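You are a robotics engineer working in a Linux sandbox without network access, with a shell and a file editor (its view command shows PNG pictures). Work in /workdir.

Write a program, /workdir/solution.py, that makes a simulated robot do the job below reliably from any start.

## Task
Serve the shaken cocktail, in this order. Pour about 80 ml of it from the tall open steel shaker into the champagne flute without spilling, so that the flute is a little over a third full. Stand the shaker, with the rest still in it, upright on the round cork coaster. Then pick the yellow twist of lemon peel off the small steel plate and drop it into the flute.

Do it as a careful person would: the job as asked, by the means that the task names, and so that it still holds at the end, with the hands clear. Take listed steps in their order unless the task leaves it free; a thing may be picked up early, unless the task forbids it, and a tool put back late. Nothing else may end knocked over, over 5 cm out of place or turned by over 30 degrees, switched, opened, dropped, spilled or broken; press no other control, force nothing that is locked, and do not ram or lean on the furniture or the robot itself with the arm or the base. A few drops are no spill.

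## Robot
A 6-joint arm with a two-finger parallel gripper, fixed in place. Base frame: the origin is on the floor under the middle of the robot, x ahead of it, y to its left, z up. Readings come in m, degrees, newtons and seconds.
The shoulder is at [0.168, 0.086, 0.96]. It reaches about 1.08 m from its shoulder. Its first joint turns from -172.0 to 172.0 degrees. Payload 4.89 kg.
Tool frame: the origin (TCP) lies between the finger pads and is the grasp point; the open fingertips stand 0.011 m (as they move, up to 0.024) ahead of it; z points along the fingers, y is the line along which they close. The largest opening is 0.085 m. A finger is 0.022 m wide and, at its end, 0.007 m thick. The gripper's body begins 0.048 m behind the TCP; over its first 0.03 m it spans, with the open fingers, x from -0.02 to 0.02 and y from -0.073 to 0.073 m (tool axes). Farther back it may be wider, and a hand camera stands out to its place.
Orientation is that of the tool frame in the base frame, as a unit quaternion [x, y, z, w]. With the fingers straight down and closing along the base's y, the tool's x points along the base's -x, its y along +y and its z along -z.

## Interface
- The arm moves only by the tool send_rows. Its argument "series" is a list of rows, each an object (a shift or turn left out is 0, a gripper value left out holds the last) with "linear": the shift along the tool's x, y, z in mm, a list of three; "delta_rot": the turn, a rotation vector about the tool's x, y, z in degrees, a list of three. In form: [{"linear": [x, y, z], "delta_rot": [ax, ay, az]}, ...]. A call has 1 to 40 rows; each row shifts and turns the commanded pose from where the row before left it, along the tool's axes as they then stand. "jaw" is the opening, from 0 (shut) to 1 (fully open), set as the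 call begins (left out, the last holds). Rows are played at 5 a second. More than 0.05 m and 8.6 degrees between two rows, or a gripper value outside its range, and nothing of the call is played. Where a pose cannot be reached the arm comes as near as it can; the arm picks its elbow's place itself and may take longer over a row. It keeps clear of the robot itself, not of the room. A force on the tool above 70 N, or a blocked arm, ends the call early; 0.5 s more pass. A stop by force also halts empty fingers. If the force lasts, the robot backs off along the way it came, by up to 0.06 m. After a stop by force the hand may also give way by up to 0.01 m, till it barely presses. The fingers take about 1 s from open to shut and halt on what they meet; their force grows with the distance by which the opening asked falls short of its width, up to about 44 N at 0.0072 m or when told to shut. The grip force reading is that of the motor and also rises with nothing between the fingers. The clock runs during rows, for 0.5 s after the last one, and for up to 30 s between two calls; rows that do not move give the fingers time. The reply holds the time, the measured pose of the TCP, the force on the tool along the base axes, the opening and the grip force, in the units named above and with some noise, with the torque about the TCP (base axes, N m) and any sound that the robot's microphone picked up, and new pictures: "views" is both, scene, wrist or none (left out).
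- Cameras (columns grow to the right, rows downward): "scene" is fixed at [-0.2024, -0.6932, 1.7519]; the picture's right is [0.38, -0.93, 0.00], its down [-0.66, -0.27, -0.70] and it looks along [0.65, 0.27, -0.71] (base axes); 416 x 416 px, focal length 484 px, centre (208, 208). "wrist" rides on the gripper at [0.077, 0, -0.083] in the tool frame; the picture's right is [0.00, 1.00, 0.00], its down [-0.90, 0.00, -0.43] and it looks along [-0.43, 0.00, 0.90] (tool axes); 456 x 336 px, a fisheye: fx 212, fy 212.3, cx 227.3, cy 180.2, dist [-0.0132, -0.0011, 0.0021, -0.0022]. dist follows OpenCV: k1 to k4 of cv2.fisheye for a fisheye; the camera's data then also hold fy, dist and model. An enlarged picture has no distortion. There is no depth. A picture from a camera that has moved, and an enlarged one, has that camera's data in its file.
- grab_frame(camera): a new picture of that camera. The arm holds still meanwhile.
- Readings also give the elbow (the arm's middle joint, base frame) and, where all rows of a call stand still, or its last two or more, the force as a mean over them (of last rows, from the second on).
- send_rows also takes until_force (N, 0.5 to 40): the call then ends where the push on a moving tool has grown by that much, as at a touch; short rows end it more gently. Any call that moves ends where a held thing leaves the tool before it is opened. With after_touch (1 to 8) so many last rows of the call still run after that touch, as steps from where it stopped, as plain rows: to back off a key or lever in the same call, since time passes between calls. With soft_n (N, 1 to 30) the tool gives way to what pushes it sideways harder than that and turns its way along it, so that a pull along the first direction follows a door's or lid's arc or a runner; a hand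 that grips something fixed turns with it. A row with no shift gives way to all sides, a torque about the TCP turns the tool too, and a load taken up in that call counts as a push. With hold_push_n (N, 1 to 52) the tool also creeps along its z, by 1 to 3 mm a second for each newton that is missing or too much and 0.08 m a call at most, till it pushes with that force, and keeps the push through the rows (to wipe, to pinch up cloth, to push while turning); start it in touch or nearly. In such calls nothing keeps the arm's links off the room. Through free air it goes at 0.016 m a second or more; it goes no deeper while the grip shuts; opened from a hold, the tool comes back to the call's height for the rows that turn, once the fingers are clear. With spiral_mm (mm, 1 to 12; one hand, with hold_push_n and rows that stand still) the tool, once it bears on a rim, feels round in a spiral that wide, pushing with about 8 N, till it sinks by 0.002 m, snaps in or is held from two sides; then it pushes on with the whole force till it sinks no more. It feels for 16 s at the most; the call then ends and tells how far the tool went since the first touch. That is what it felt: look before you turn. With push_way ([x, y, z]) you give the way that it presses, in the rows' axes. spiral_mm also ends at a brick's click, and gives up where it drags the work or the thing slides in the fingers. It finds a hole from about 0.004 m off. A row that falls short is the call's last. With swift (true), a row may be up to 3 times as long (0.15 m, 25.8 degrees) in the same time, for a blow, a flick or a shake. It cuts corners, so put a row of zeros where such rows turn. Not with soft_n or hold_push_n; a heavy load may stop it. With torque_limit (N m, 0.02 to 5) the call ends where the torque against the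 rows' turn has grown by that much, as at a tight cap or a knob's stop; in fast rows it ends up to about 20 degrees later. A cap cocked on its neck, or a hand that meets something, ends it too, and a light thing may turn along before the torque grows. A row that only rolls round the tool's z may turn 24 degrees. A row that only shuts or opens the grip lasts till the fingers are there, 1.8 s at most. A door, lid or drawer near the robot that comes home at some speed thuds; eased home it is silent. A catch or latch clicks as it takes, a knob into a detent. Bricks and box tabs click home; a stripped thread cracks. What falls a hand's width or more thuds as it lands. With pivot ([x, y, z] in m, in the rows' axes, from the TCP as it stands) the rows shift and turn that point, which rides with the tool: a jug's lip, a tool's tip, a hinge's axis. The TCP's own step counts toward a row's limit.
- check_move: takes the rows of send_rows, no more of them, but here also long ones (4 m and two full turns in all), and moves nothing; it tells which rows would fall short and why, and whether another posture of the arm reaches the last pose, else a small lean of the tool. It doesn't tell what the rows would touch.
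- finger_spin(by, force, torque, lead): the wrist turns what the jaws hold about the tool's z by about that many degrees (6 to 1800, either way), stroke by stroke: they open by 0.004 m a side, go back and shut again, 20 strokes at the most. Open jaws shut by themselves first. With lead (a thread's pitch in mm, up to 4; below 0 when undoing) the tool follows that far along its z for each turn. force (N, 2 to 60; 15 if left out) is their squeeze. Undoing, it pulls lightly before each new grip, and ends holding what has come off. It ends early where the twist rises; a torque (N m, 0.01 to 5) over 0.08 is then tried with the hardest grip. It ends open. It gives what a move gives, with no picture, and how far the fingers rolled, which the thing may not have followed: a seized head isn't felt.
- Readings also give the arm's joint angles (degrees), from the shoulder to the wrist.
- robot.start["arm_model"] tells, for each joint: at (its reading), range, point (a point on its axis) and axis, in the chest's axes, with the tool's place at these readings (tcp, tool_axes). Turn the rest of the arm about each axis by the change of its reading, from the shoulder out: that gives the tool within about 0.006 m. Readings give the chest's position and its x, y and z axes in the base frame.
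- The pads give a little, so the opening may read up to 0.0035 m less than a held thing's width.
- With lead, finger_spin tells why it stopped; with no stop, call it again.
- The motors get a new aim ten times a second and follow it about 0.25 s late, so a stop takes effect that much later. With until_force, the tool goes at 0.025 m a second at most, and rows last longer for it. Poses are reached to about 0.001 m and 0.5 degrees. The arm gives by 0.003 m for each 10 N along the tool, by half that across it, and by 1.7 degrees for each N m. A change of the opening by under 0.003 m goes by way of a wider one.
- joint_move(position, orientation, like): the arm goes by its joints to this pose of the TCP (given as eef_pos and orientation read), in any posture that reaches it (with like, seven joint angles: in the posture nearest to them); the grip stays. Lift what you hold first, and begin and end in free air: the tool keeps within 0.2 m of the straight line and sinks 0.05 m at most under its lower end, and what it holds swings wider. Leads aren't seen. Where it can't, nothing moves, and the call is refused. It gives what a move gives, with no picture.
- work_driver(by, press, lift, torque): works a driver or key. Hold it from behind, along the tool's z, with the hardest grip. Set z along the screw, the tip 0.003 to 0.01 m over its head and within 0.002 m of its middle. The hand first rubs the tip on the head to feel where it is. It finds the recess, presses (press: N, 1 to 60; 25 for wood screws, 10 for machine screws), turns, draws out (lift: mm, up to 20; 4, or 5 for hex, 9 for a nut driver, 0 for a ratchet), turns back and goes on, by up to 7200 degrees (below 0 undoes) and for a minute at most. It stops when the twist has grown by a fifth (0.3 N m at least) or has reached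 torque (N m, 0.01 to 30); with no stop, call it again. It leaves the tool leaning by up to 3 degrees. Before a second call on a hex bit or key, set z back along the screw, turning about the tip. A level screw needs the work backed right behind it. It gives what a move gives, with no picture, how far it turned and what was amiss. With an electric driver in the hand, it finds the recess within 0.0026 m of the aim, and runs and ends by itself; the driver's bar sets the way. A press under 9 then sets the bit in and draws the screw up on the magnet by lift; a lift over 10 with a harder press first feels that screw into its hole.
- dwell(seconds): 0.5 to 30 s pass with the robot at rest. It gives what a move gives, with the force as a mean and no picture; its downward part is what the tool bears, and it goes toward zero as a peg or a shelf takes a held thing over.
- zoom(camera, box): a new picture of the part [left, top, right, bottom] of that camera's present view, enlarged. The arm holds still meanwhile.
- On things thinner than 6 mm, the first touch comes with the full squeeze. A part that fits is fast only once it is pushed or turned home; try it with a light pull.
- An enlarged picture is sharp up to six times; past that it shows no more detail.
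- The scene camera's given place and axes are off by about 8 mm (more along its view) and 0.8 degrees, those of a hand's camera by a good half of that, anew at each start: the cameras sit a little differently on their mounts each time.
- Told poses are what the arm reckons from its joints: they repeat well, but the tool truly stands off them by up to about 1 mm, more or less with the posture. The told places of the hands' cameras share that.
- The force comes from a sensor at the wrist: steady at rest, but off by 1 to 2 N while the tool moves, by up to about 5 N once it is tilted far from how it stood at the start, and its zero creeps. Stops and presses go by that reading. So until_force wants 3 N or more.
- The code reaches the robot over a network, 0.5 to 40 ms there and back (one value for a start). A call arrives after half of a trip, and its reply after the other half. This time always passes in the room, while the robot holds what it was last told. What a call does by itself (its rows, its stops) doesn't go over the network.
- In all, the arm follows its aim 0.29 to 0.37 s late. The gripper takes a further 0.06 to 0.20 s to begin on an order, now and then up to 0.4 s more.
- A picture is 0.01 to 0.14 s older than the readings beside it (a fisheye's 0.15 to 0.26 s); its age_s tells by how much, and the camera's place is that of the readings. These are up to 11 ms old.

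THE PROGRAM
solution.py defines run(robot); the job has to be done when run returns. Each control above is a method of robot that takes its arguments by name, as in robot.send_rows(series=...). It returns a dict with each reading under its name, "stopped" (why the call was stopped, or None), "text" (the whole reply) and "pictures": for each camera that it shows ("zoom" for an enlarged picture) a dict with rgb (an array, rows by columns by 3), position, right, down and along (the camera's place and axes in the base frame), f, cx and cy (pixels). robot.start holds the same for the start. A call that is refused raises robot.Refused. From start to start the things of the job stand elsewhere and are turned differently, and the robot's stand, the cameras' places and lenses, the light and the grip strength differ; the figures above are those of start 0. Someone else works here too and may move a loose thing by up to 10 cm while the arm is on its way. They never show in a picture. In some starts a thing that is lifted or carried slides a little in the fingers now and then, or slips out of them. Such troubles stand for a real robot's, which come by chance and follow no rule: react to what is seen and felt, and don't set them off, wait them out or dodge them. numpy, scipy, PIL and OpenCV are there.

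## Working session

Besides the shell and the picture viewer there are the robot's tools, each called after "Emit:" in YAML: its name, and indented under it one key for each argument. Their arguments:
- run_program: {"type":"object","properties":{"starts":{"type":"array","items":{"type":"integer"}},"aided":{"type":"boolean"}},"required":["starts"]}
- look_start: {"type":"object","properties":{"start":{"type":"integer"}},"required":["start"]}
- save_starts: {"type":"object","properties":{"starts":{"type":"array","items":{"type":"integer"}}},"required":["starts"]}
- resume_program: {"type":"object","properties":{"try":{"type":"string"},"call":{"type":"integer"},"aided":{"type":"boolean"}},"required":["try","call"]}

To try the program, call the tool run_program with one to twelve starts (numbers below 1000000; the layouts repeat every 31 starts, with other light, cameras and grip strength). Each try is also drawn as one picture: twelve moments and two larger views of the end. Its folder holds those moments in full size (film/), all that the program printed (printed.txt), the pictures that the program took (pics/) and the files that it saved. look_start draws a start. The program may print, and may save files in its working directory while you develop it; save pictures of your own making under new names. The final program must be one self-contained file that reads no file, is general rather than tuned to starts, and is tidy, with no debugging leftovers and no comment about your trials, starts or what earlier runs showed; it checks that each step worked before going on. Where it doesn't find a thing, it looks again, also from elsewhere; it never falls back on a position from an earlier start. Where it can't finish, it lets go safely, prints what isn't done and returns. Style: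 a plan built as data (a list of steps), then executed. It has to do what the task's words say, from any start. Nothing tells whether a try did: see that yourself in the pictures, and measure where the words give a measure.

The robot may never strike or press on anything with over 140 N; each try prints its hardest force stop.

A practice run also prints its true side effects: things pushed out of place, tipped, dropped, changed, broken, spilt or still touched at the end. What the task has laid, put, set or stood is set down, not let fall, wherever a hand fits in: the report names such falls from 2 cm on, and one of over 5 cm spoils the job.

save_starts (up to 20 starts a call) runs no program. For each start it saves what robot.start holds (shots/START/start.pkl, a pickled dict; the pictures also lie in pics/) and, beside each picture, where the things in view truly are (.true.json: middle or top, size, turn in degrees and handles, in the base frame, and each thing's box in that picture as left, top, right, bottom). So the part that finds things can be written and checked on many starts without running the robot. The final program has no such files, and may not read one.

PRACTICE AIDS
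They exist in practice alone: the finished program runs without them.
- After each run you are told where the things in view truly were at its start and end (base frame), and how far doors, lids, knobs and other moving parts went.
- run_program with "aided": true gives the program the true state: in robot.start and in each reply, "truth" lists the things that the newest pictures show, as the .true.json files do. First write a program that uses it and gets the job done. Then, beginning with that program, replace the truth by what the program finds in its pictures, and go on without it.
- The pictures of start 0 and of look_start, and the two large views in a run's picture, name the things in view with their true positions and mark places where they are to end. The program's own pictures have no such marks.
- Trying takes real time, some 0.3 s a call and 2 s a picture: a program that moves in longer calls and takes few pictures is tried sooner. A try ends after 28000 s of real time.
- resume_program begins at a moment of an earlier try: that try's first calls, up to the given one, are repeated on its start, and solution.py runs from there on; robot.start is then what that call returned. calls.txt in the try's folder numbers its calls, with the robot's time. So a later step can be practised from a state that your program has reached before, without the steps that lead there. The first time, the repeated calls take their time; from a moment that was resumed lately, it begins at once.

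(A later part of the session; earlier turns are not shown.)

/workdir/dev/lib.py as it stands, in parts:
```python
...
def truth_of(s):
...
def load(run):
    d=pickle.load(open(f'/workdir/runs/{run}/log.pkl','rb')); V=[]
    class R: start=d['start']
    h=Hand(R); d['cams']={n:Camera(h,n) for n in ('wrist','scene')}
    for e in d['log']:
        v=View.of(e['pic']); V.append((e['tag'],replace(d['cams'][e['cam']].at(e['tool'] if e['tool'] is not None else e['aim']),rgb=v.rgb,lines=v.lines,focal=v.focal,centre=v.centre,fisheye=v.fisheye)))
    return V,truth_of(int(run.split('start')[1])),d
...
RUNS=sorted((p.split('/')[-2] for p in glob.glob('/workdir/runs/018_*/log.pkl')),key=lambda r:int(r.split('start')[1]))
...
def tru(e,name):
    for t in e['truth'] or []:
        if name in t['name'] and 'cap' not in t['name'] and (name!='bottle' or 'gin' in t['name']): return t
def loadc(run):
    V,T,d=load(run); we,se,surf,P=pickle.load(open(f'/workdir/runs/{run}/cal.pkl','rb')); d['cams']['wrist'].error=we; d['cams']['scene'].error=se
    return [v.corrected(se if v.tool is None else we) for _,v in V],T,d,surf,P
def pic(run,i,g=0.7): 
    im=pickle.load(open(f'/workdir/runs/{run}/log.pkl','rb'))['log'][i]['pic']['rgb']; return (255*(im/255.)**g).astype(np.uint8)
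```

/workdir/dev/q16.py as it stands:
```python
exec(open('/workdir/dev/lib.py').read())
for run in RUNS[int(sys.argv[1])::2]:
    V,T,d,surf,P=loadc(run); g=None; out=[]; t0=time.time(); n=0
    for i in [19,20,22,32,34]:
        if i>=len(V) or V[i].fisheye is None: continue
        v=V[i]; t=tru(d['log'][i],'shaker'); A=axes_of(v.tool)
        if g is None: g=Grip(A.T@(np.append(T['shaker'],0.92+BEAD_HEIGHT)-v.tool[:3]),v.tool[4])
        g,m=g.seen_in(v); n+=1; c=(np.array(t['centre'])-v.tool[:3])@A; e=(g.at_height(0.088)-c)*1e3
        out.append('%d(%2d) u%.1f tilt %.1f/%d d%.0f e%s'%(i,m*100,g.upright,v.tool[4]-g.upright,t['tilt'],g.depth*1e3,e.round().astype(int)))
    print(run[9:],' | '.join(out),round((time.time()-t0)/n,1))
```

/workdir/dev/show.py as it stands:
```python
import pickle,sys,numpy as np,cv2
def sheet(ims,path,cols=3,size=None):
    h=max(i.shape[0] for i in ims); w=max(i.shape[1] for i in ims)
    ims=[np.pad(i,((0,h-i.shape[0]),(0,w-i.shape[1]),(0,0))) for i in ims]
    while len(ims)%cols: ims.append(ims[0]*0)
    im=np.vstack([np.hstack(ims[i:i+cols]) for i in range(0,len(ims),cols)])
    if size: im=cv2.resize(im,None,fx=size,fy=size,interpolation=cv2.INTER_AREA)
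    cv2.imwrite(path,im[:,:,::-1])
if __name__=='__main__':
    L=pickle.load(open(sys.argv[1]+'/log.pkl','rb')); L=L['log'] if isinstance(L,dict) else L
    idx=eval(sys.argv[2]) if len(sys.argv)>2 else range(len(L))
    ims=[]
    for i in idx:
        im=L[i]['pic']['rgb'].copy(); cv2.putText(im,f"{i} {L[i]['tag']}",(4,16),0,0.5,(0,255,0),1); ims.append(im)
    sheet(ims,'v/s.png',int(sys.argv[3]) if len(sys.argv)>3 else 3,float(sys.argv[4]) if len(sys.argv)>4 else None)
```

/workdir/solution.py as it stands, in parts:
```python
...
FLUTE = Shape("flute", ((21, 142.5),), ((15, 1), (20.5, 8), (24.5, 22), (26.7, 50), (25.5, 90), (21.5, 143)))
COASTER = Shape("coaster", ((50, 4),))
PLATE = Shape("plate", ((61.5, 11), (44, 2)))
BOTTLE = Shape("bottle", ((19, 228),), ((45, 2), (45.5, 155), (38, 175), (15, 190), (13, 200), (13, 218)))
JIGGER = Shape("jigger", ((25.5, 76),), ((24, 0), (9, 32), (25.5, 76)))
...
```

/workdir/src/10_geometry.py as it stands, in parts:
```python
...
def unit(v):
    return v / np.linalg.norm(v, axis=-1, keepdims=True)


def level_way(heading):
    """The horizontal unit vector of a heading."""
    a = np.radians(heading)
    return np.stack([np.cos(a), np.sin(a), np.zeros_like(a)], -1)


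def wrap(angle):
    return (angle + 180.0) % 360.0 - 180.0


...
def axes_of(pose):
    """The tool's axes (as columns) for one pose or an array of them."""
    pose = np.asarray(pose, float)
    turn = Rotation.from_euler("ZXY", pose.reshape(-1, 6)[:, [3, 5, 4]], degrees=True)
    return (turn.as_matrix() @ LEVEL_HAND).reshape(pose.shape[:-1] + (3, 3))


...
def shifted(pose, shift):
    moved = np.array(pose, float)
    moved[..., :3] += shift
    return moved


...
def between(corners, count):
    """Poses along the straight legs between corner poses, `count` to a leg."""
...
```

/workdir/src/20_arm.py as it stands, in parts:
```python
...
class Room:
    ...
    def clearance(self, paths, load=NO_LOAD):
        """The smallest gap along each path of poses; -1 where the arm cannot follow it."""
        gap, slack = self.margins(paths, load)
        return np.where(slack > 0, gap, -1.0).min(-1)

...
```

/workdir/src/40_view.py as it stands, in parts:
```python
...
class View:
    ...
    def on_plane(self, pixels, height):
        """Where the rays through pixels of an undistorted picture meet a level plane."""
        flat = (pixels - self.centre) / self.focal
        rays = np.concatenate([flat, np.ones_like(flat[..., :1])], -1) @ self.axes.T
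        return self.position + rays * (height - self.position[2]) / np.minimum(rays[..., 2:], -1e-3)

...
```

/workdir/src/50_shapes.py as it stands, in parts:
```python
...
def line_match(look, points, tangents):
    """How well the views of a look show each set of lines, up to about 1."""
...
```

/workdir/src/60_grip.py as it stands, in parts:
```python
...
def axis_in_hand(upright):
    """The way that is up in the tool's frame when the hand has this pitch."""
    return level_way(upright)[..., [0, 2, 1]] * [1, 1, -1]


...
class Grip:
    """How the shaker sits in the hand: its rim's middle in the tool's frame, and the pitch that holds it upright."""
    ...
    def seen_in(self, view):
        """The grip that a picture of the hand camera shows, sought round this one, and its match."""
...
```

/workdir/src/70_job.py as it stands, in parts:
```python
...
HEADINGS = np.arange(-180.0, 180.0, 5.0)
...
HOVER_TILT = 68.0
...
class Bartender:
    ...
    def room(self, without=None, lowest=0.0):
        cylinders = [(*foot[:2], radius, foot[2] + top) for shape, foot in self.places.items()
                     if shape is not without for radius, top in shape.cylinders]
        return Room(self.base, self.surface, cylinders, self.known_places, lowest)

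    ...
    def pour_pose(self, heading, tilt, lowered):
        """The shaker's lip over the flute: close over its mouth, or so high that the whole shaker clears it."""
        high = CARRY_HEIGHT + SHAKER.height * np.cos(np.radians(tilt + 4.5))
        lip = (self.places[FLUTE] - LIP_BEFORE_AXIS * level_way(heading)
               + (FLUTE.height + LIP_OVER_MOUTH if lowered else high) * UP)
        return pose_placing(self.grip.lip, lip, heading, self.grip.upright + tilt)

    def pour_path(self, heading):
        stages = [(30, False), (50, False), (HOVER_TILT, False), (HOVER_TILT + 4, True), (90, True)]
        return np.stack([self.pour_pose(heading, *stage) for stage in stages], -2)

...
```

View /workdir/v/s.png

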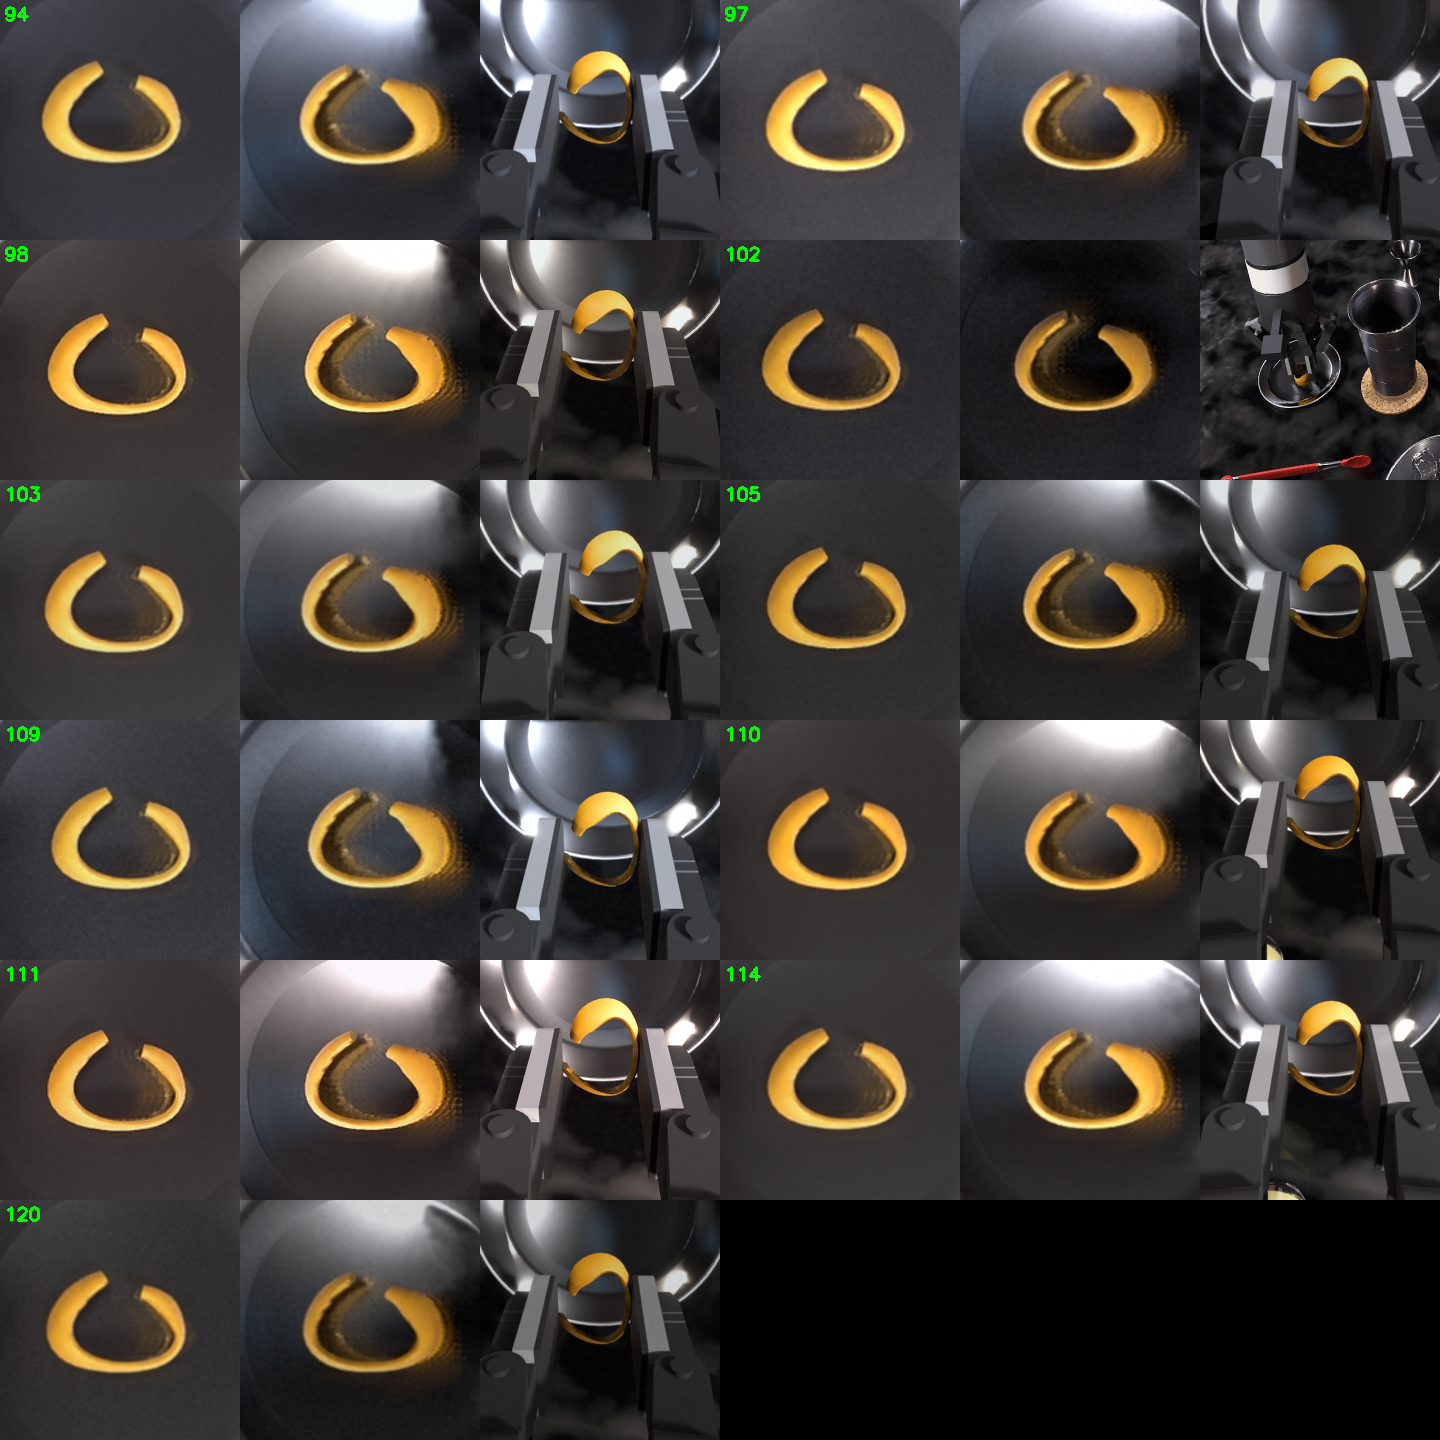

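```bash
cd /workdir; export OMP_NUM_THREADS=1; python dev/q16.py 0 > /tmp/a & python dev/q16.py 1 > /tmp/b; wait; cat /tmp/a /tmp/b; cat > dev/r9.py <<'E'
exec(open('/workdir/dev/lib.py').read())
sheet([pic(f'018_start{r}',i,0.5) for r in (114,111,97) for i in (20,22,32,34)],'v/s.png',4,0.9)
E
python dev/r9.py
```

```text
94 19(58) u36.2 tilt -0.2/0 d10 e[1 0 1] | 20(56) u36.2 tilt -0.2/0 d10 e[1 0 1] | 22(50) u36.5 tilt 67.2/67 d9 e[ 0 -1  1] | 32(51) u36.5 tilt 82.4/82 d9 e[0 0 0] | 34(61) u36.7 tilt 0.1/0 d10 e[ 1 -1  1] 1.5
97 19(52) u26.4 tilt 1.8/1 d1 e[ 0  0 -1] | 20(53) u26.7 tilt 1.5/1 d2 e[0 0 0] | 22(45) u28.7 tilt 67.4/68 d2 e[0 0 1] | 32(46) u28.9 tilt 81.3/82 d3 e[0 0 1] | 34(52) u36.2 tilt -8.2/8 d9 e[ 0 -1  0] 1.4
102 19(48) u32.1 tilt -0.3/0 d6 e[0 0 2] | 20(54) u32.1 tilt -0.1/0 d6 e[0 0 2] | 22(43) u33.6 tilt 66.2/67 d7 e[1 0 2] | 32(46) u31.8 tilt 83.1/82 d5 e[ 0 -1  0] | 34(47) u32.8 tilt -0.0/0 d7 e[-1  0  1] 1.4
105 19(52) u31.3 tilt 0.5/0 d5 e[-1 -1  0] | 20(53) u31.8 tilt 0.3/1 d6 e[0 0 0] | 22(52) u33.8 tilt 66.0/68 d7 e[0 0 1] | 32(45) u32.5 tilt 81.2/82 d6 e[-1  0  1] | 34(51) u32.8 tilt -1.0/0 d5 e[0 0 0] 1.4
110 19(53) u35.5 tilt 0.2/0 d9 e[0 1 1] | 20(52) u36.0 tilt -0.2/0 d10 e[0 0 2] | 22(60) u37.2 tilt 66.7/68 d10 e[0 1 2] | 32(56) u35.7 tilt 82.4/83 d9 e[0 0 0] | 34(49) u36.7 tilt -0.6/1 d10 e[-1  0  2] 1.1
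114 19(54) u36.4 tilt -0.5/0 d10 e[0 0 1] | 20(55) u33.9 tilt 2.3/3 d13 e[0 0 1] | 22(53) u47.1 tilt 56.7/57 d22 e[-1  0  1] | 32(49) u51.4 tilt 77.7/83 d25 e[1 1 4] | 34(55) u59.4 tilt -12.5/2 d47 e[7 1 6] 1.1
96 19(45) u31.8 tilt 0.0/0 d5 e[-1  0  1] | 20(50) u32.0 tilt -0.0/0 d5 e[-1  0  1] | 22(50) u32.0 tilt -0.0/0 d5 e[-1  0  1] 1.5
98 19(48) u36.3 tilt -0.2/0 d10 e[-1 -1  1] | 20(52) u36.3 tilt -0.1/0 d10 e[ 0 -1  1] | 22(48) u38.3 tilt 65.6/68 d11 e[0 0 3] | 32(52) u36.8 tilt 81.4/82 d10 e[-1  0  1] | 34(54) u37.6 tilt -1.7/1 d11 e[0 0 2] 1.2
103 19(51) u35.7 tilt 0.2/0 d10 e[-1  0  1] | 20(52) u35.5 tilt 0.7/0 d9 e[-1  0  1] | 22(57) u41.5 tilt 62.4/63 d15 e[ 1 -1  1] | 32(62) u44.5 tilt 78.4/79 d19 e[0 0 1] | 34(52) u41.7 tilt -0.7/0 d21 e[1 0 3] 1.3
109 19(55) u36.7 tilt -0.8/0 d10 e[0 1 1] | 20(56) u37.0 tilt -0.8/0 d10 e[0 1 3] | 22(58) u41.2 tilt 62.7/63 d16 e[0 0 1] | 32(53) u41.7 tilt 81.4/81 d16 e[0 1 0] | 34(54) u46.0 tilt -4.9/4 d20 e[1 0 1] 1.3
111 19(60) u32.4 tilt -0.5/0 d6 e[-1  0  1] | 20(61) u31.9 tilt 0.2/0 d5 e[-1  0  1] | 22(54) u43.4 tilt 56.5/57 d16 e[-1  0  2] | 32(56) u44.1 tilt 80.8/82 d17 e[0 0 2] | 34(57) u51.9 tilt -8.9/7 d34 e[0 0 1] 1.3
120 19(44) u37.7 tilt -1.8/0 d10 e[0 0 2] | 20(47) u38.2 tilt -2.2/0 d10 e[0 0 3] | 22(50) u36.9 tilt 67.0/68 d9 e[ 0 -1  1] | 32(48) u36.9 tilt 81.1/82 d10 e[0 0 1] | 34(49) u38.4 tilt -2.5/0 d10 e[1 0 2] 1.4
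```

View /workdir/v/s.png

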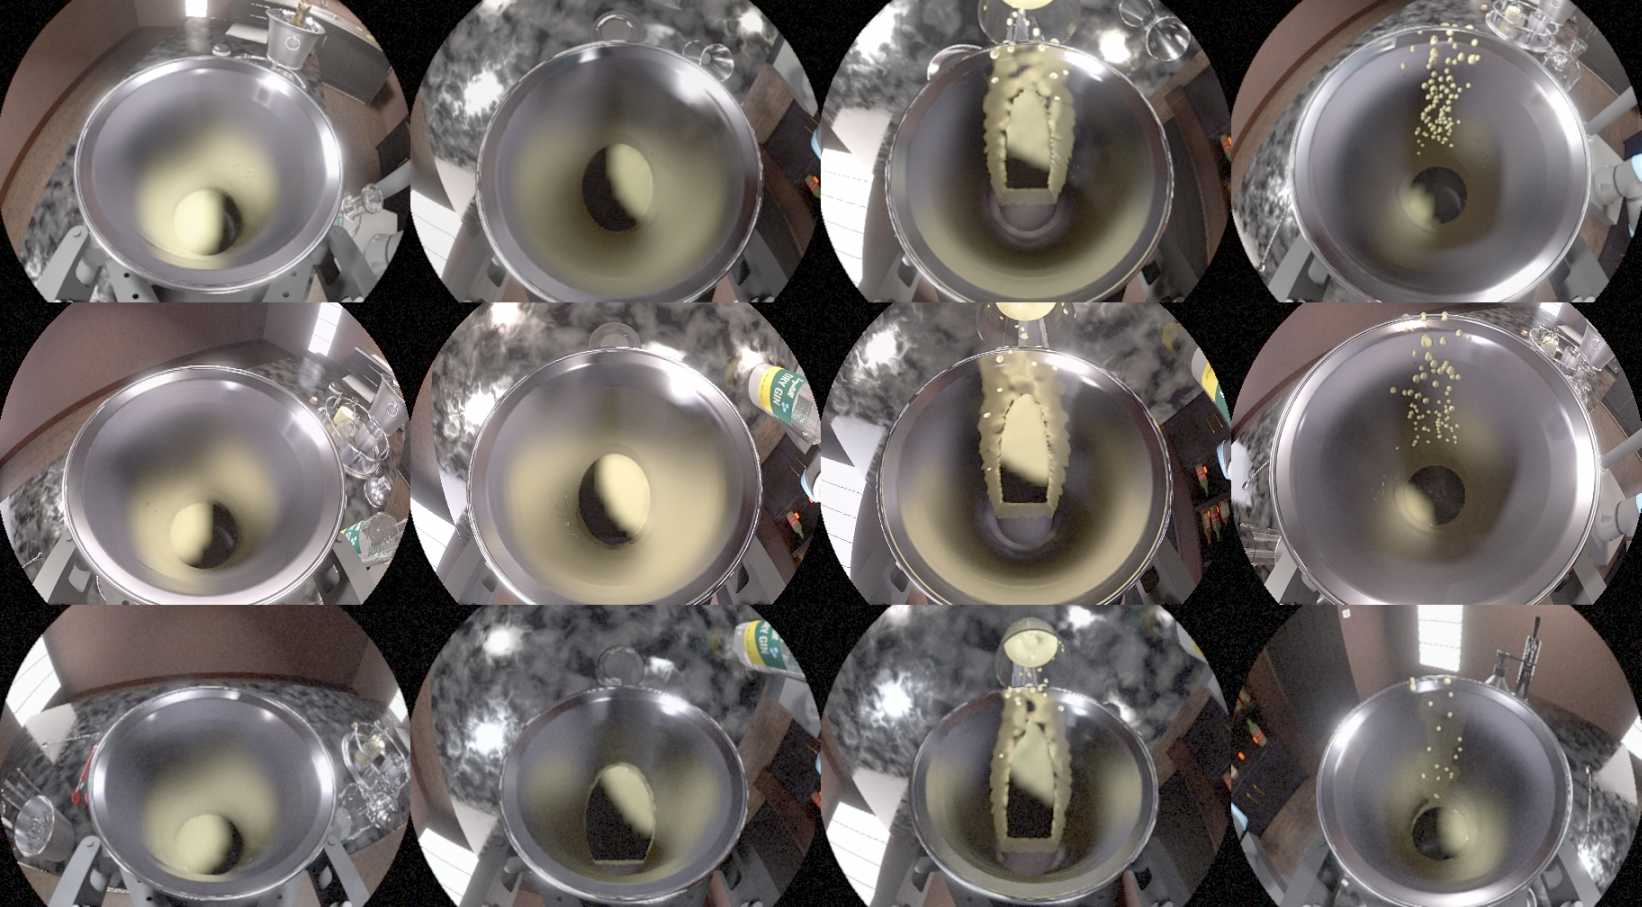

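```bash
cd /workdir; cat > dev/r10.py <<'E'
exec(open('/workdir/dev/lib.py').read())
for run in RUNS[int(sys.argv[1])::2]:
    V,T,d,surf,P=loadc(run); g=None; out=[]
    for i in [19,20,22,32,34]:
        if i>=len(V) or V[i].fisheye is None: continue
        v=V[i]; t=tru(d['log'][i],'shaker'); A=axes_of(v.tool)
        if g is None: g=Grip(A.T@(np.append(T['shaker'],0.92+BEAD_HEIGHT)-v.tool[:3]),v.tool[4])
        g,m=g.seen_in(v)
        if i in (22,32): continue
        c=np.array([(du,h,y) for du in np.arange(-14,14,0.5) for h in np.arange(0.015,0.08,0.003) for y in (-0.002,0,0.002)])
        cen=g.rim+(c[:,1:2]-BEAD_HEIGHT)*axis_in_hand(g.upright+c[:,0])+c[:,2:]*[0,1,0]
        a=np.arange(0,360,10.); w=v.tool[:3]+cen@A.T
        s=line_match([v],w[:,None]+(0.0302+0.059*c[:,1,None,None])*level_way(a),level_way(a+90)); b=c[s.argmax()]
        out.append('%d rim tilt %.1f /%d  liq du %.1f h %d (%2d)'%(i,v.tool[4]-g.upright,t['tilt'],b[0],b[1]*1e3,s.max()*100))
    print(run[9:],' | '.join(out))
E
export OMP_NUM_THREADS=1; python dev/r10.py 0 > /tmp/a & python dev/r10.py 1 > /tmp/b; wait; cat /tmp/a /tmp/b
```

```text
94 19 rim tilt -0.2 /0  liq du 0.5 h 38 (34) | 20 rim tilt -0.2 /0  liq du 0.5 h 38 (37) | 34 rim tilt 0.1 /0  liq du 0.0 h 15 (47)
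97 19 rim tilt 1.8 /1  liq du 1.5 h 38 (45) | 20 rim tilt 1.5 /1  liq du 1.5 h 38 (40) | 34 rim tilt -8.2 /8  liq du 0.0 h 18 (42)
102 19 rim tilt -0.3 /0  liq du 0.5 h 38 (31) | 20 rim tilt -0.1 /0  liq du 0.5 h 41 (29) | 34 rim tilt -0.0 /0  liq du 0.0 h 15 (39)
105 19 rim tilt 0.5 /0  liq du 0.0 h 41 (39) | 20 rim tilt 0.3 /1  liq du 0.0 h 41 (40) | 34 rim tilt -1.0 /0  liq du 0.0 h 18 (41)
110 19 rim tilt 0.2 /0  liq du 0.0 h 41 (44) | 20 rim tilt -0.2 /0  liq du -0.5 h 41 (44) | 34 rim tilt -0.6 /1  liq du -0.5 h 15 (43)
114 19 rim tilt -0.5 /0  liq du -0.5 h 41 (47) | 20 rim tilt 2.3 /3  liq du 0.0 h 38 (52) | 34 rim tilt -12.5 /2  liq du -8.0 h 18 (52)
96 19 rim tilt 0.0 /0  liq du 0.5 h 38 (35) | 20 rim tilt -0.0 /0  liq du 0.5 h 38 (30)
98 19 rim tilt -0.2 /0  liq du 0.0 h 38 (49) | 20 rim tilt -0.1 /0  liq du 0.0 h 41 (48) | 34 rim tilt -1.7 /1  liq du -0.5 h 15 (39)
103 19 rim tilt 0.2 /0  liq du 0.5 h 38 (47) | 20 rim tilt 0.7 /0  liq du 0.5 h 41 (52) | 34 rim tilt -0.7 /0  liq du -0.5 h 26 (30)
109 19 rim tilt -0.8 /0  liq du 0.0 h 38 (42) | 20 rim tilt -0.8 /0  liq du 0.0 h 38 (41) | 34 rim tilt -4.9 /4  liq du -0.5 h 20 (36)
111 19 rim tilt -0.5 /0  liq du 0.0 h 38 (55) | 20 rim tilt 0.2 /0  liq du 0.5 h 38 (58) | 34 rim tilt -8.9 /7  liq du -0.5 h 18 (65)
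120 19 rim tilt -1.8 /0  liq du -1.0 h 38 (45) | 20 rim tilt -2.2 /0  liq du -1.5 h 41 (28) | 34 rim tilt -2.5 /0  liq du -1.5 h 15 (31)
```

```bash
cd /workdir; cat > dev/r11.py <<'E'
exec(open('/workdir/dev/lib.py').read())
h=np.arange(2,175,0.25); r=np.interp(h,[2,165,170,175],[30.3,39.9,41.5,44.6])
def vol(t):
    t=np.radians(t); x0=(( 44.6*np.sin(t)-175*np.cos(t))+h*np.cos(t))/np.sin(t); c=np.clip(x0/r,-1,1)
    return (r*r*(np.arccos(c)-c*np.sqrt(1-c*c))).sum()*0.25/1000
print([(t,round(vol(t))) for t in (70,72,74,75,76,77,78,80,82,83,84,86,88)])
INNER=np.array([(13,0),(14,19),(20,23),(28,24.7),(40,25.3),(50,25.3),(60,25.0),(90,22.7),(142.5,20)]); hh=np.arange(13,143,.1); print([(x,round((np.pi*np.interp(hh,*INNER.T)**2)[hh<x].sum()/1e4)) for x in (20,25,30,40,50,55,56,57,60,143)])
for s in range(31):
    st=pickle.load(open(f'/workdir/shots/{s}/start.pkl','rb'))
    class R: start=st
    b=Bartender(R); T=truth_of(s); b.places={sh:np.append(T[sh.name],0.92) for sh in (FLUTE,COASTER,PLATE,BOTTLE,JIGGER)}; b.known_places=list(b.places.values())+[np.append(T['shaker'],.92)]
    out=[]
    for u,dp in [(28,.001),(36,.010),(47,.022)]:
        b.grip=Grip(np.array([0,0,dp])+0.065*axis_in_hand(u),u)
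        g=b.room(without=FLUTE,lowest=-0.06).clearance(between(b.pour_path(HEADINGS),5),b.load); out.append('%3d n%2d'%(g.max()*1e3,(g>0.005).sum()))
    print(s,'d %.2f'%np.linalg.norm(T['flute']-b.base[:2]),out,end=' | ' if s%2==0 else '\n')
E
python dev/r11.py
```

```text
[(70, 192), (72, 157), (74, 123), (75, 107), (76, 91), (77, 76), (78, 62), (80, 37), (82, 16), (83, 8), (84, 3), (86, 0), (88, 0)]
[(20, 9), (25, 18), (30, 27), (40, 47), (50, 67), (55, 77), (56, 79), (57, 81), (60, 87), (143, 216)]
0 d 0.77 [' 92 n14', ' 71 n 6', ' 47 n 1'] | 1 d 0.61 [' 60 n37', ' 60 n39', ' 60 n40']
2 d 0.62 [' 57 n22', ' 56 n23', ' 56 n25'] | 3 d 0.77 [' 28 n 3', ' -4 n 0', ' -7 n 0']
4 d 0.72 [' 74 n20', ' 68 n17', ' 68 n 8'] | 5 d 0.52 [' 91 n61', ' 91 n59', ' 86 n57']
6 d 0.70 [' 89 n30', ' 88 n30', ' 90 n17'] | 7 d 0.46 [' 60 n42', ' 58 n42', ' 57 n43']
8 d 0.61 [' 67 n40', ' 67 n40', ' 67 n43'] | 9 d 0.51 [' 88 n56', ' 88 n56', ' 80 n54']
10 d 0.70 [' 69 n25', ' 69 n24', ' 65 n15'] | 11 d 0.66 ['105 n21', '100 n21', ' 96 n21']
12 d 0.57 [' 56 n32', ' 48 n37', ' 33 n38'] | 13 d 0.76 [' 71 n22', ' 71 n12', ' 64 n 6']
14 d 0.72 [' 70 n19', ' 63 n15', ' 62 n 7'] | 15 d 0.68 [' 61 n22', ' 56 n21', ' 52 n19']
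16 d 0.69 [' 99 n24', ' 99 n25', ' 84 n13'] | 17 d 0.64 [' 71 n41', ' 71 n41', ' 73 n41']
18 d 0.73 [' 85 n18', ' 80 n10', ' 79 n 6'] | 19 d 0.67 [' 67 n30', ' 66 n30', ' 63 n23']
20 d 0.76 [' 71 n13', ' 58 n 4', '  9 n 1'] | 21 d 0.67 [' 74 n38', ' 74 n38', ' 77 n33']
22 d 0.74 ['105 n31', ' 98 n15', '103 n 9'] | 23 d 0.65 [' 69 n36', ' 69 n37', ' 69 n36']
24 d 0.56 [' 76 n48', ' 75 n53', ' 69 n60'] | 25 d 0.76 [' 71 n20', ' 71 n 9', ' 58 n 3']
26 d 0.59 [' 77 n42', ' 77 n44', ' 77 n56'] | 27 d 0.57 [' 54 n26', ' 43 n28', ' 31 n25']
28 d 0.53 [' 84 n60', ' 80 n60', ' 75 n59'] | 29 d 0.78 [' 73 n 7', ' 32 n 1', '-1000 n 0']
30 d 0.78 [' 77 n 9', ' 56 n 4', '-1000 n 0'] | 
```

```bash
cd /workdir; cat > dev/r12.py <<'E'
exec(open('/workdir/dev/lib.py').read())
def path(b,heading,inward,last):
    toward=unit((b.base-b.places[FLUTE])*[1,1,0])
    stages=[(30,False,1),(50,False,1),(HOVER_TILT,False,0),(HOVER_TILT+4,True,0),(last,True,0)]
    return np.stack([shifted(b.pour_pose(heading,t,l),k*inward*toward) for t,l,k in stages],-2)
for s in (0,3,13,20,25,29,30):
  for push in (0,0.05):
    st=pickle.load(open(f'/workdir/shots/{s}/start.pkl','rb'))
    class R: start=st
    b=Bartender(R); T=truth_of(s); b.places={sh:np.append(T[sh.name],0.92) for sh in (FLUTE,COASTER,PLATE,BOTTLE,JIGGER)}
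    b.places[FLUTE]-=push*unit((b.base-b.places[FLUTE])*[1,1,0])
    b.known_places=list(b.places.values())+[np.append(T['shaker'],.92)]
    rho=np.degrees(np.arctan2(*(b.places[FLUTE]-b.base)[1::-1])); out=[]
    for u,dp in [(36,.010),(47,.022)]:
        b.grip=Grip(np.array([0,0,dp])+0.065*axis_in_hand(u),u)
        for inward,last in [(0,90),(0,85),(0.08,85),(0.16,85)]:
            g=b.room(without=FLUTE,lowest=-0.06).clearance(between(path(b,HEADINGS,inward,last),5),b.load); out.append('%3d n%2d@%4d'%(max(g.max()*1e3,-99),(g>0.005).sum(),wrap(HEADINGS[g.argmax()]-rho)))
    print('%2d'%s,'d %.2f'%np.linalg.norm((b.places[FLUTE]-b.base)[:2]),' | '.join(out))
E
python dev/r12.py
```

```text
 0 d 0.77  71 n 6@  71 |  77 n10@ -78 |  87 n15@ -83 |  82 n20@ -93 |  47 n 1@  71 |  60 n 1@  71 |  95 n 7@-103 |  81 n15@-128
 0 d 0.82 -99 n 0@-118 | -99 n 0@-118 | -99 n 0@-118 | -99 n 0@-118 | -99 n 0@-118 | -99 n 0@-118 | -99 n 0@-118 | -99 n 0@-118
 3 d 0.77  -4 n 0@ -81 |  19 n 1@ -61 |  19 n 1@ -61 |  19 n 1@ -61 |  -7 n 0@  73 |  -7 n 0@  73 |  -4 n 0@ -86 |  -4 n 0@ -86
 3 d 0.82 -99 n 0@-101 | -99 n 0@-101 | -99 n 0@-101 | -99 n 0@-101 | -99 n 0@-101 | -99 n 0@-101 | -99 n 0@-101 | -99 n 0@-101
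13 d 0.76  71 n12@ -82 |  71 n18@ -82 |  71 n22@ -82 |  63 n19@-107 |  64 n 6@ -82 |  71 n 7@ -82 |  71 n13@ -82 |  47 n10@-107
13 d 0.81 -99 n 0@-102 | -99 n 0@-102 | -99 n 0@-102 | -99 n 0@-102 | -99 n 0@-102 | -99 n 0@-102 | -99 n 0@-102 |  -7 n 0@-127
20 d 0.76  58 n 4@ -83 |  67 n 8@ -83 |  69 n13@ -88 |  69 n17@ -88 |   9 n 1@ -78 |  27 n 1@ -78 |  83 n 7@-108 |  70 n11@-123
20 d 0.81 -99 n 0@-113 | -99 n 0@-113 | -99 n 0@-113 | -99 n 0@-113 | -99 n 0@-113 | -99 n 0@-113 | -99 n 0@-113 |  -2 n 0@-118
25 d 0.76  71 n 9@ -81 |  71 n13@ -81 |  71 n18@ -81 |  60 n14@-101 |  58 n 3@ -81 |  71 n 5@ -81 |  71 n10@ -81 |  47 n 8@-106
25 d 0.81 -99 n 0@-101 | -99 n 0@-101 | -99 n 0@-101 | -99 n 0@-101 | -99 n 0@-101 | -99 n 0@-101 | -99 n 0@-101 |  -7 n 0@ 113
29 d 0.78  32 n 1@ -76 |  55 n 3@ -76 |  61 n 8@ -81 |  61 n11@ -81 | -99 n 0@-111 | -99 n 0@-111 |  73 n 3@-101 |  73 n 8@-116
29 d 0.83 -99 n 0@-111 | -99 n 0@-111 | -99 n 0@-111 | -99 n 0@-111 | -99 n 0@-111 | -99 n 0@-111 | -99 n 0@-111 | -99 n 0@-111
30 d 0.78  56 n 4@ -80 |  71 n 7@ -80 |  79 n11@ -85 |  74 n16@ -95 | -99 n 0@-110 | -99 n 0@-110 |  84 n 4@-100 |  72 n11@-125
30 d 0.83 -99 n 0@-110 | -99 n 0@-110 | -99 n 0@-110 | -99 n 0@-110 | -99 n 0@-110 | -99 n 0@-110 | -99 n 0@-110 | -99 n 0@-110
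```

```bash
cd /workdir; grep -l "0.003" dev/q*.py; cat dev/q2.py; echo ----; cat dev/q3.py; echo; cat > dev/r13.py <<'E'
exec(open('/workdir/dev/lib.py').read())
for s in range(0,31,2):
    st=pickle.load(open(f'/workdir/shots/{s}/start.pkl','rb'))
    class R: start=st
    b=Bartender(R); T=truth_of(s); v=b.scene.mount; c=v.on_plane(v.centre,0.92)
    print(s,'base',b.base.round(2),'axis',c[:2].round(2),'far',max(np.abs(T[n]-c[:2]).max() for n in ['shaker','flute','coaster','plate','bottle','jigger']).round(2),'hand',b.hand.aim.round(2))
E
python dev/r13.py
```

```text
dev/q6.py
__name__='x'; exec(open('/workdir/dev/q1.py').read())
ims=[]
for s in range(31):
    st=pickle.load(open(f'/workdir/shots/{s}/start.pkl','rb')); v=View.of(st['pictures']['scene']); T=truth_of(s); L=line_map(v.rgb); base=np.array([0.06,0,0.92]); t=time.time()
    S=[SHAKER,COASTER,PLATE,BOTTLE,JIGGER]; M=[]
    for sh in S:
        a,c,marks=evidence(v,L,sh,base,1.0,0.004); d=np.hypot(marks[:,None],marks[None]); M.append(a/np.maximum(c,0.7)*((d>0.3)&(d<0.95)))
    tot=sum(ndimage.maximum_filter(m,111) for m in M); i=np.array(np.unravel_index(ndimage.uniform_filter(tot,9).argmax(),tot.shape))
    win=(np.abs(marks[:,None]-marks[i[0]])<0.225)&(np.abs(marks[None]-marks[i[1]])<0.225)
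    P=[marks[list(np.unravel_index((m*win).argmax(),m.shape))]+base[:2] for m in M]
    true=np.mean([T[n] for n in ['shaker','flute','coaster','plate','bottle']],0)
    print(s,'err',[round(1e3*np.linalg.norm(p-T[sh.name])) for p,sh in zip(P,S)],'sc',[round(100*(m*win).max()) for m in M],'centre err',round(1e3*np.linalg.norm(np.mean(P,0)-true)),'dist',np.linalg.norm(true-base[:2]).round(2),'spread',max(np.linalg.norm(T[n]-true) for n in ['shaker','flute','coaster','plate','bottle']).round(2))
    ims.append(v.rgb)
sheet(ims,'v/s.png',8,0.55)
----
exec(open('/workdir/dev/lib.py').read())
ims=[]
for s in [0,7,9,20,29,30]:
    st=pickle.load(open(f'/workdir/shots/{s}/start.pkl','rb')); v=View.of(st['pictures']['scene']); T=truth_of(s)
    tw=json.load(open(f'/workdir/shots/{s}/pics/000_scene.true.json'))['things']; tw=[t for t in tw if 'twist' in t['name']][0]; Rz=Rotation.from_euler('z',tw['yaw'],degrees=True).as_matrix()[:2,:2]
    im=cv2.resize((255*(v.rgb/255.)**0.6).astype(np.uint8),None,fx=3,fy=3,interpolation=cv2.INTER_CUBIC)
    for xy,col in [((.95,-.42),(255,0,0)),((1.08,-.48),(0,255,0))]:
        p=np.append(T['twist']+Rz@(np.array(xy)-[0.568,-0.659]),0.92)
        for h in np.arange(0,0.6,0.1):
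            u=(v.project(p+h*UP)+0.5)*3; cv2.circle(im,(int(u[0]),int(u[1])),3,col,-1)
    ims.append(im[:600,648:])
sheet(ims,'v/s.png',3)

0 base [0.06 0.   0.96] axis [ 0.56 -0.38] far 0.38 hand [   0.36   -0.16    1.31 -180.     90.      0.  ]
2 base [0.06 0.   0.96] axis [ 0.49 -0.21] far 0.45 hand [   0.43   -0.2     1.27 -180.     89.89    0.23]
4 base [0.06 0.   0.96] axis [ 0.16 -0.49] far 0.38 hand [   0.28   -0.27    1.34 -179.89   89.89    0.23]
6 base [ 0.06 -0.    0.96] axis [ 0.28 -0.28] far 0.38 hand [  0.41  -0.24   1.27 180.    89.89  -0.11]
8 base [0.06 0.   0.96] axis [ 0.42 -0.39] far 0.32 hand [  0.01  -0.56   1.27 179.89  89.89  -0.11]
10 base [0.06 0.   0.96] axis [ 0.33 -0.37] far 0.29 hand [   0.13   -0.55    1.32 -180.     90.     -0.11]
12 base [ 0.06 -0.    0.96] axis [ 0.32 -0.35] far 0.33 hand [   0.29   -0.26    1.32 -180.     90.      0.  ]
14 base [ 0.06 -0.    0.96] axis [ 0.22 -0.42] far 0.3 hand [   0.36   -0.15    1.31 -179.89   89.89   -0.11]
16 base [0.06 0.   0.96] axis [ 0.22 -0.4 ] far 0.35 hand [   0.21   -0.42    1.33 -180.     90.      0.  ]
18 base [0.06 0.   0.96] axis [ 0.53 -0.37] far 0.35 hand [   0.37   -0.3     1.3  -179.89   89.89    0.11]
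20 base [0.06 0.   0.96] axis [ 0.19 -0.7 ] far 0.33 hand [   0.19   -0.34    1.27 -180.     90.      0.11]
22 base [0.06 0.   0.96] axis [ 0.13 -0.6 ] far 0.39 hand [   0.18   -0.44    1.27 -180.     90.      0.  ]
24 base [0.06 0.   0.96] axis [ 0.45 -0.28] far 0.37 hand [   0.18   -0.44    1.27 -180.     90.      0.  ]
26 base [ 0.06 -0.    0.96] axis [ 0.32 -0.28] far 0.33 hand [   0.25   -0.3     1.29 -180.     90.      0.  ]
28 base [ 0.06 -0.    0.96] axis [ 0.3  -0.29] far 0.41 hand [   0.35   -0.16    1.34 -180.     90.      0.  ]
30 base [0.06 0.   0.96] axis [ 0.36 -0.43] far 0.3 hand [   0.23   -0.32    1.27 -180.     90.      0.  ]
```

```bash
cd /workdir; cat dev/q6.py; ls shots | wc -l; ls shots | sort -n | tail -5
```

```text
exec(open('/workdir/dev/lib.py').read())
ERR=pickle.load(open('/workdir/dev/true_err.pkl','rb'))
def both(looks,sh,ctr,reach,step,slack,T,P):
    marks=square(reach,step); F=grid(ctr,marks); w=2*int(round(slack/step))+1
    S=np.mean([ndimage.maximum_filter(match_map(l,sh,ctr,marks),w) for l in looks],0)
    for o,f in P.items(): S[np.linalg.norm((F-f)[...,:2],axis=-1)<0.75*(sh.radius+o.radius)]=-1
    near=np.linalg.norm(F[...,:2]-T[sh.name],axis=-1)<0.04; i=np.unravel_index((S*~near).argmax(),S.shape)
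    who=min(T,key=lambda n:np.linalg.norm(T[n]-F[i][:2])); who=who[:2] if np.linalg.norm(T[who]-F[i][:2])<0.08 else ''
    return '%s %2d/%2d%-2s'%(sh.name[:2],100*S[near].max(),100*S[i],who)
for run in RUNS[int(sys.argv[1])::2]:
    V,T,d=load(run); ctr=np.append(np.mean([T[n] for n in ['shaker','coaster','plate','bottle','jigger']],0),0.92); t=time.time()
    looks=[[v for _,v in V[4*k:4*k+4]] for k in range(4)]; e=ERR[run]
    cal=[[v.corrected(e[6:] if v.tool is None else e[:6]) for v in l] for l in looks]
    out=[]
    for L,reach,step,slack,shapes in [(looks[:1],0.6,0.003,0,[PLATE,COASTER,SHAKER,BOTTLE]),(looks[1:3],0.4,0.002,0.008,[PLATE,COASTER,JIGGER,SHAKER,BOTTLE]),(cal,0.4,0.002,0.002,[PLATE,COASTER,JIGGER,SHAKER,BOTTLE,FLUTE])]:
        P={}
        for sh in shapes: out.append(both(L,sh,ctr,reach,step,slack,T,P)); P[sh]=np.append(T[sh.name],0.92)
        out.append('|')
    print(run[9:].rjust(3),*out,round(time.time()-t))
31
26
27
28
29
30
```

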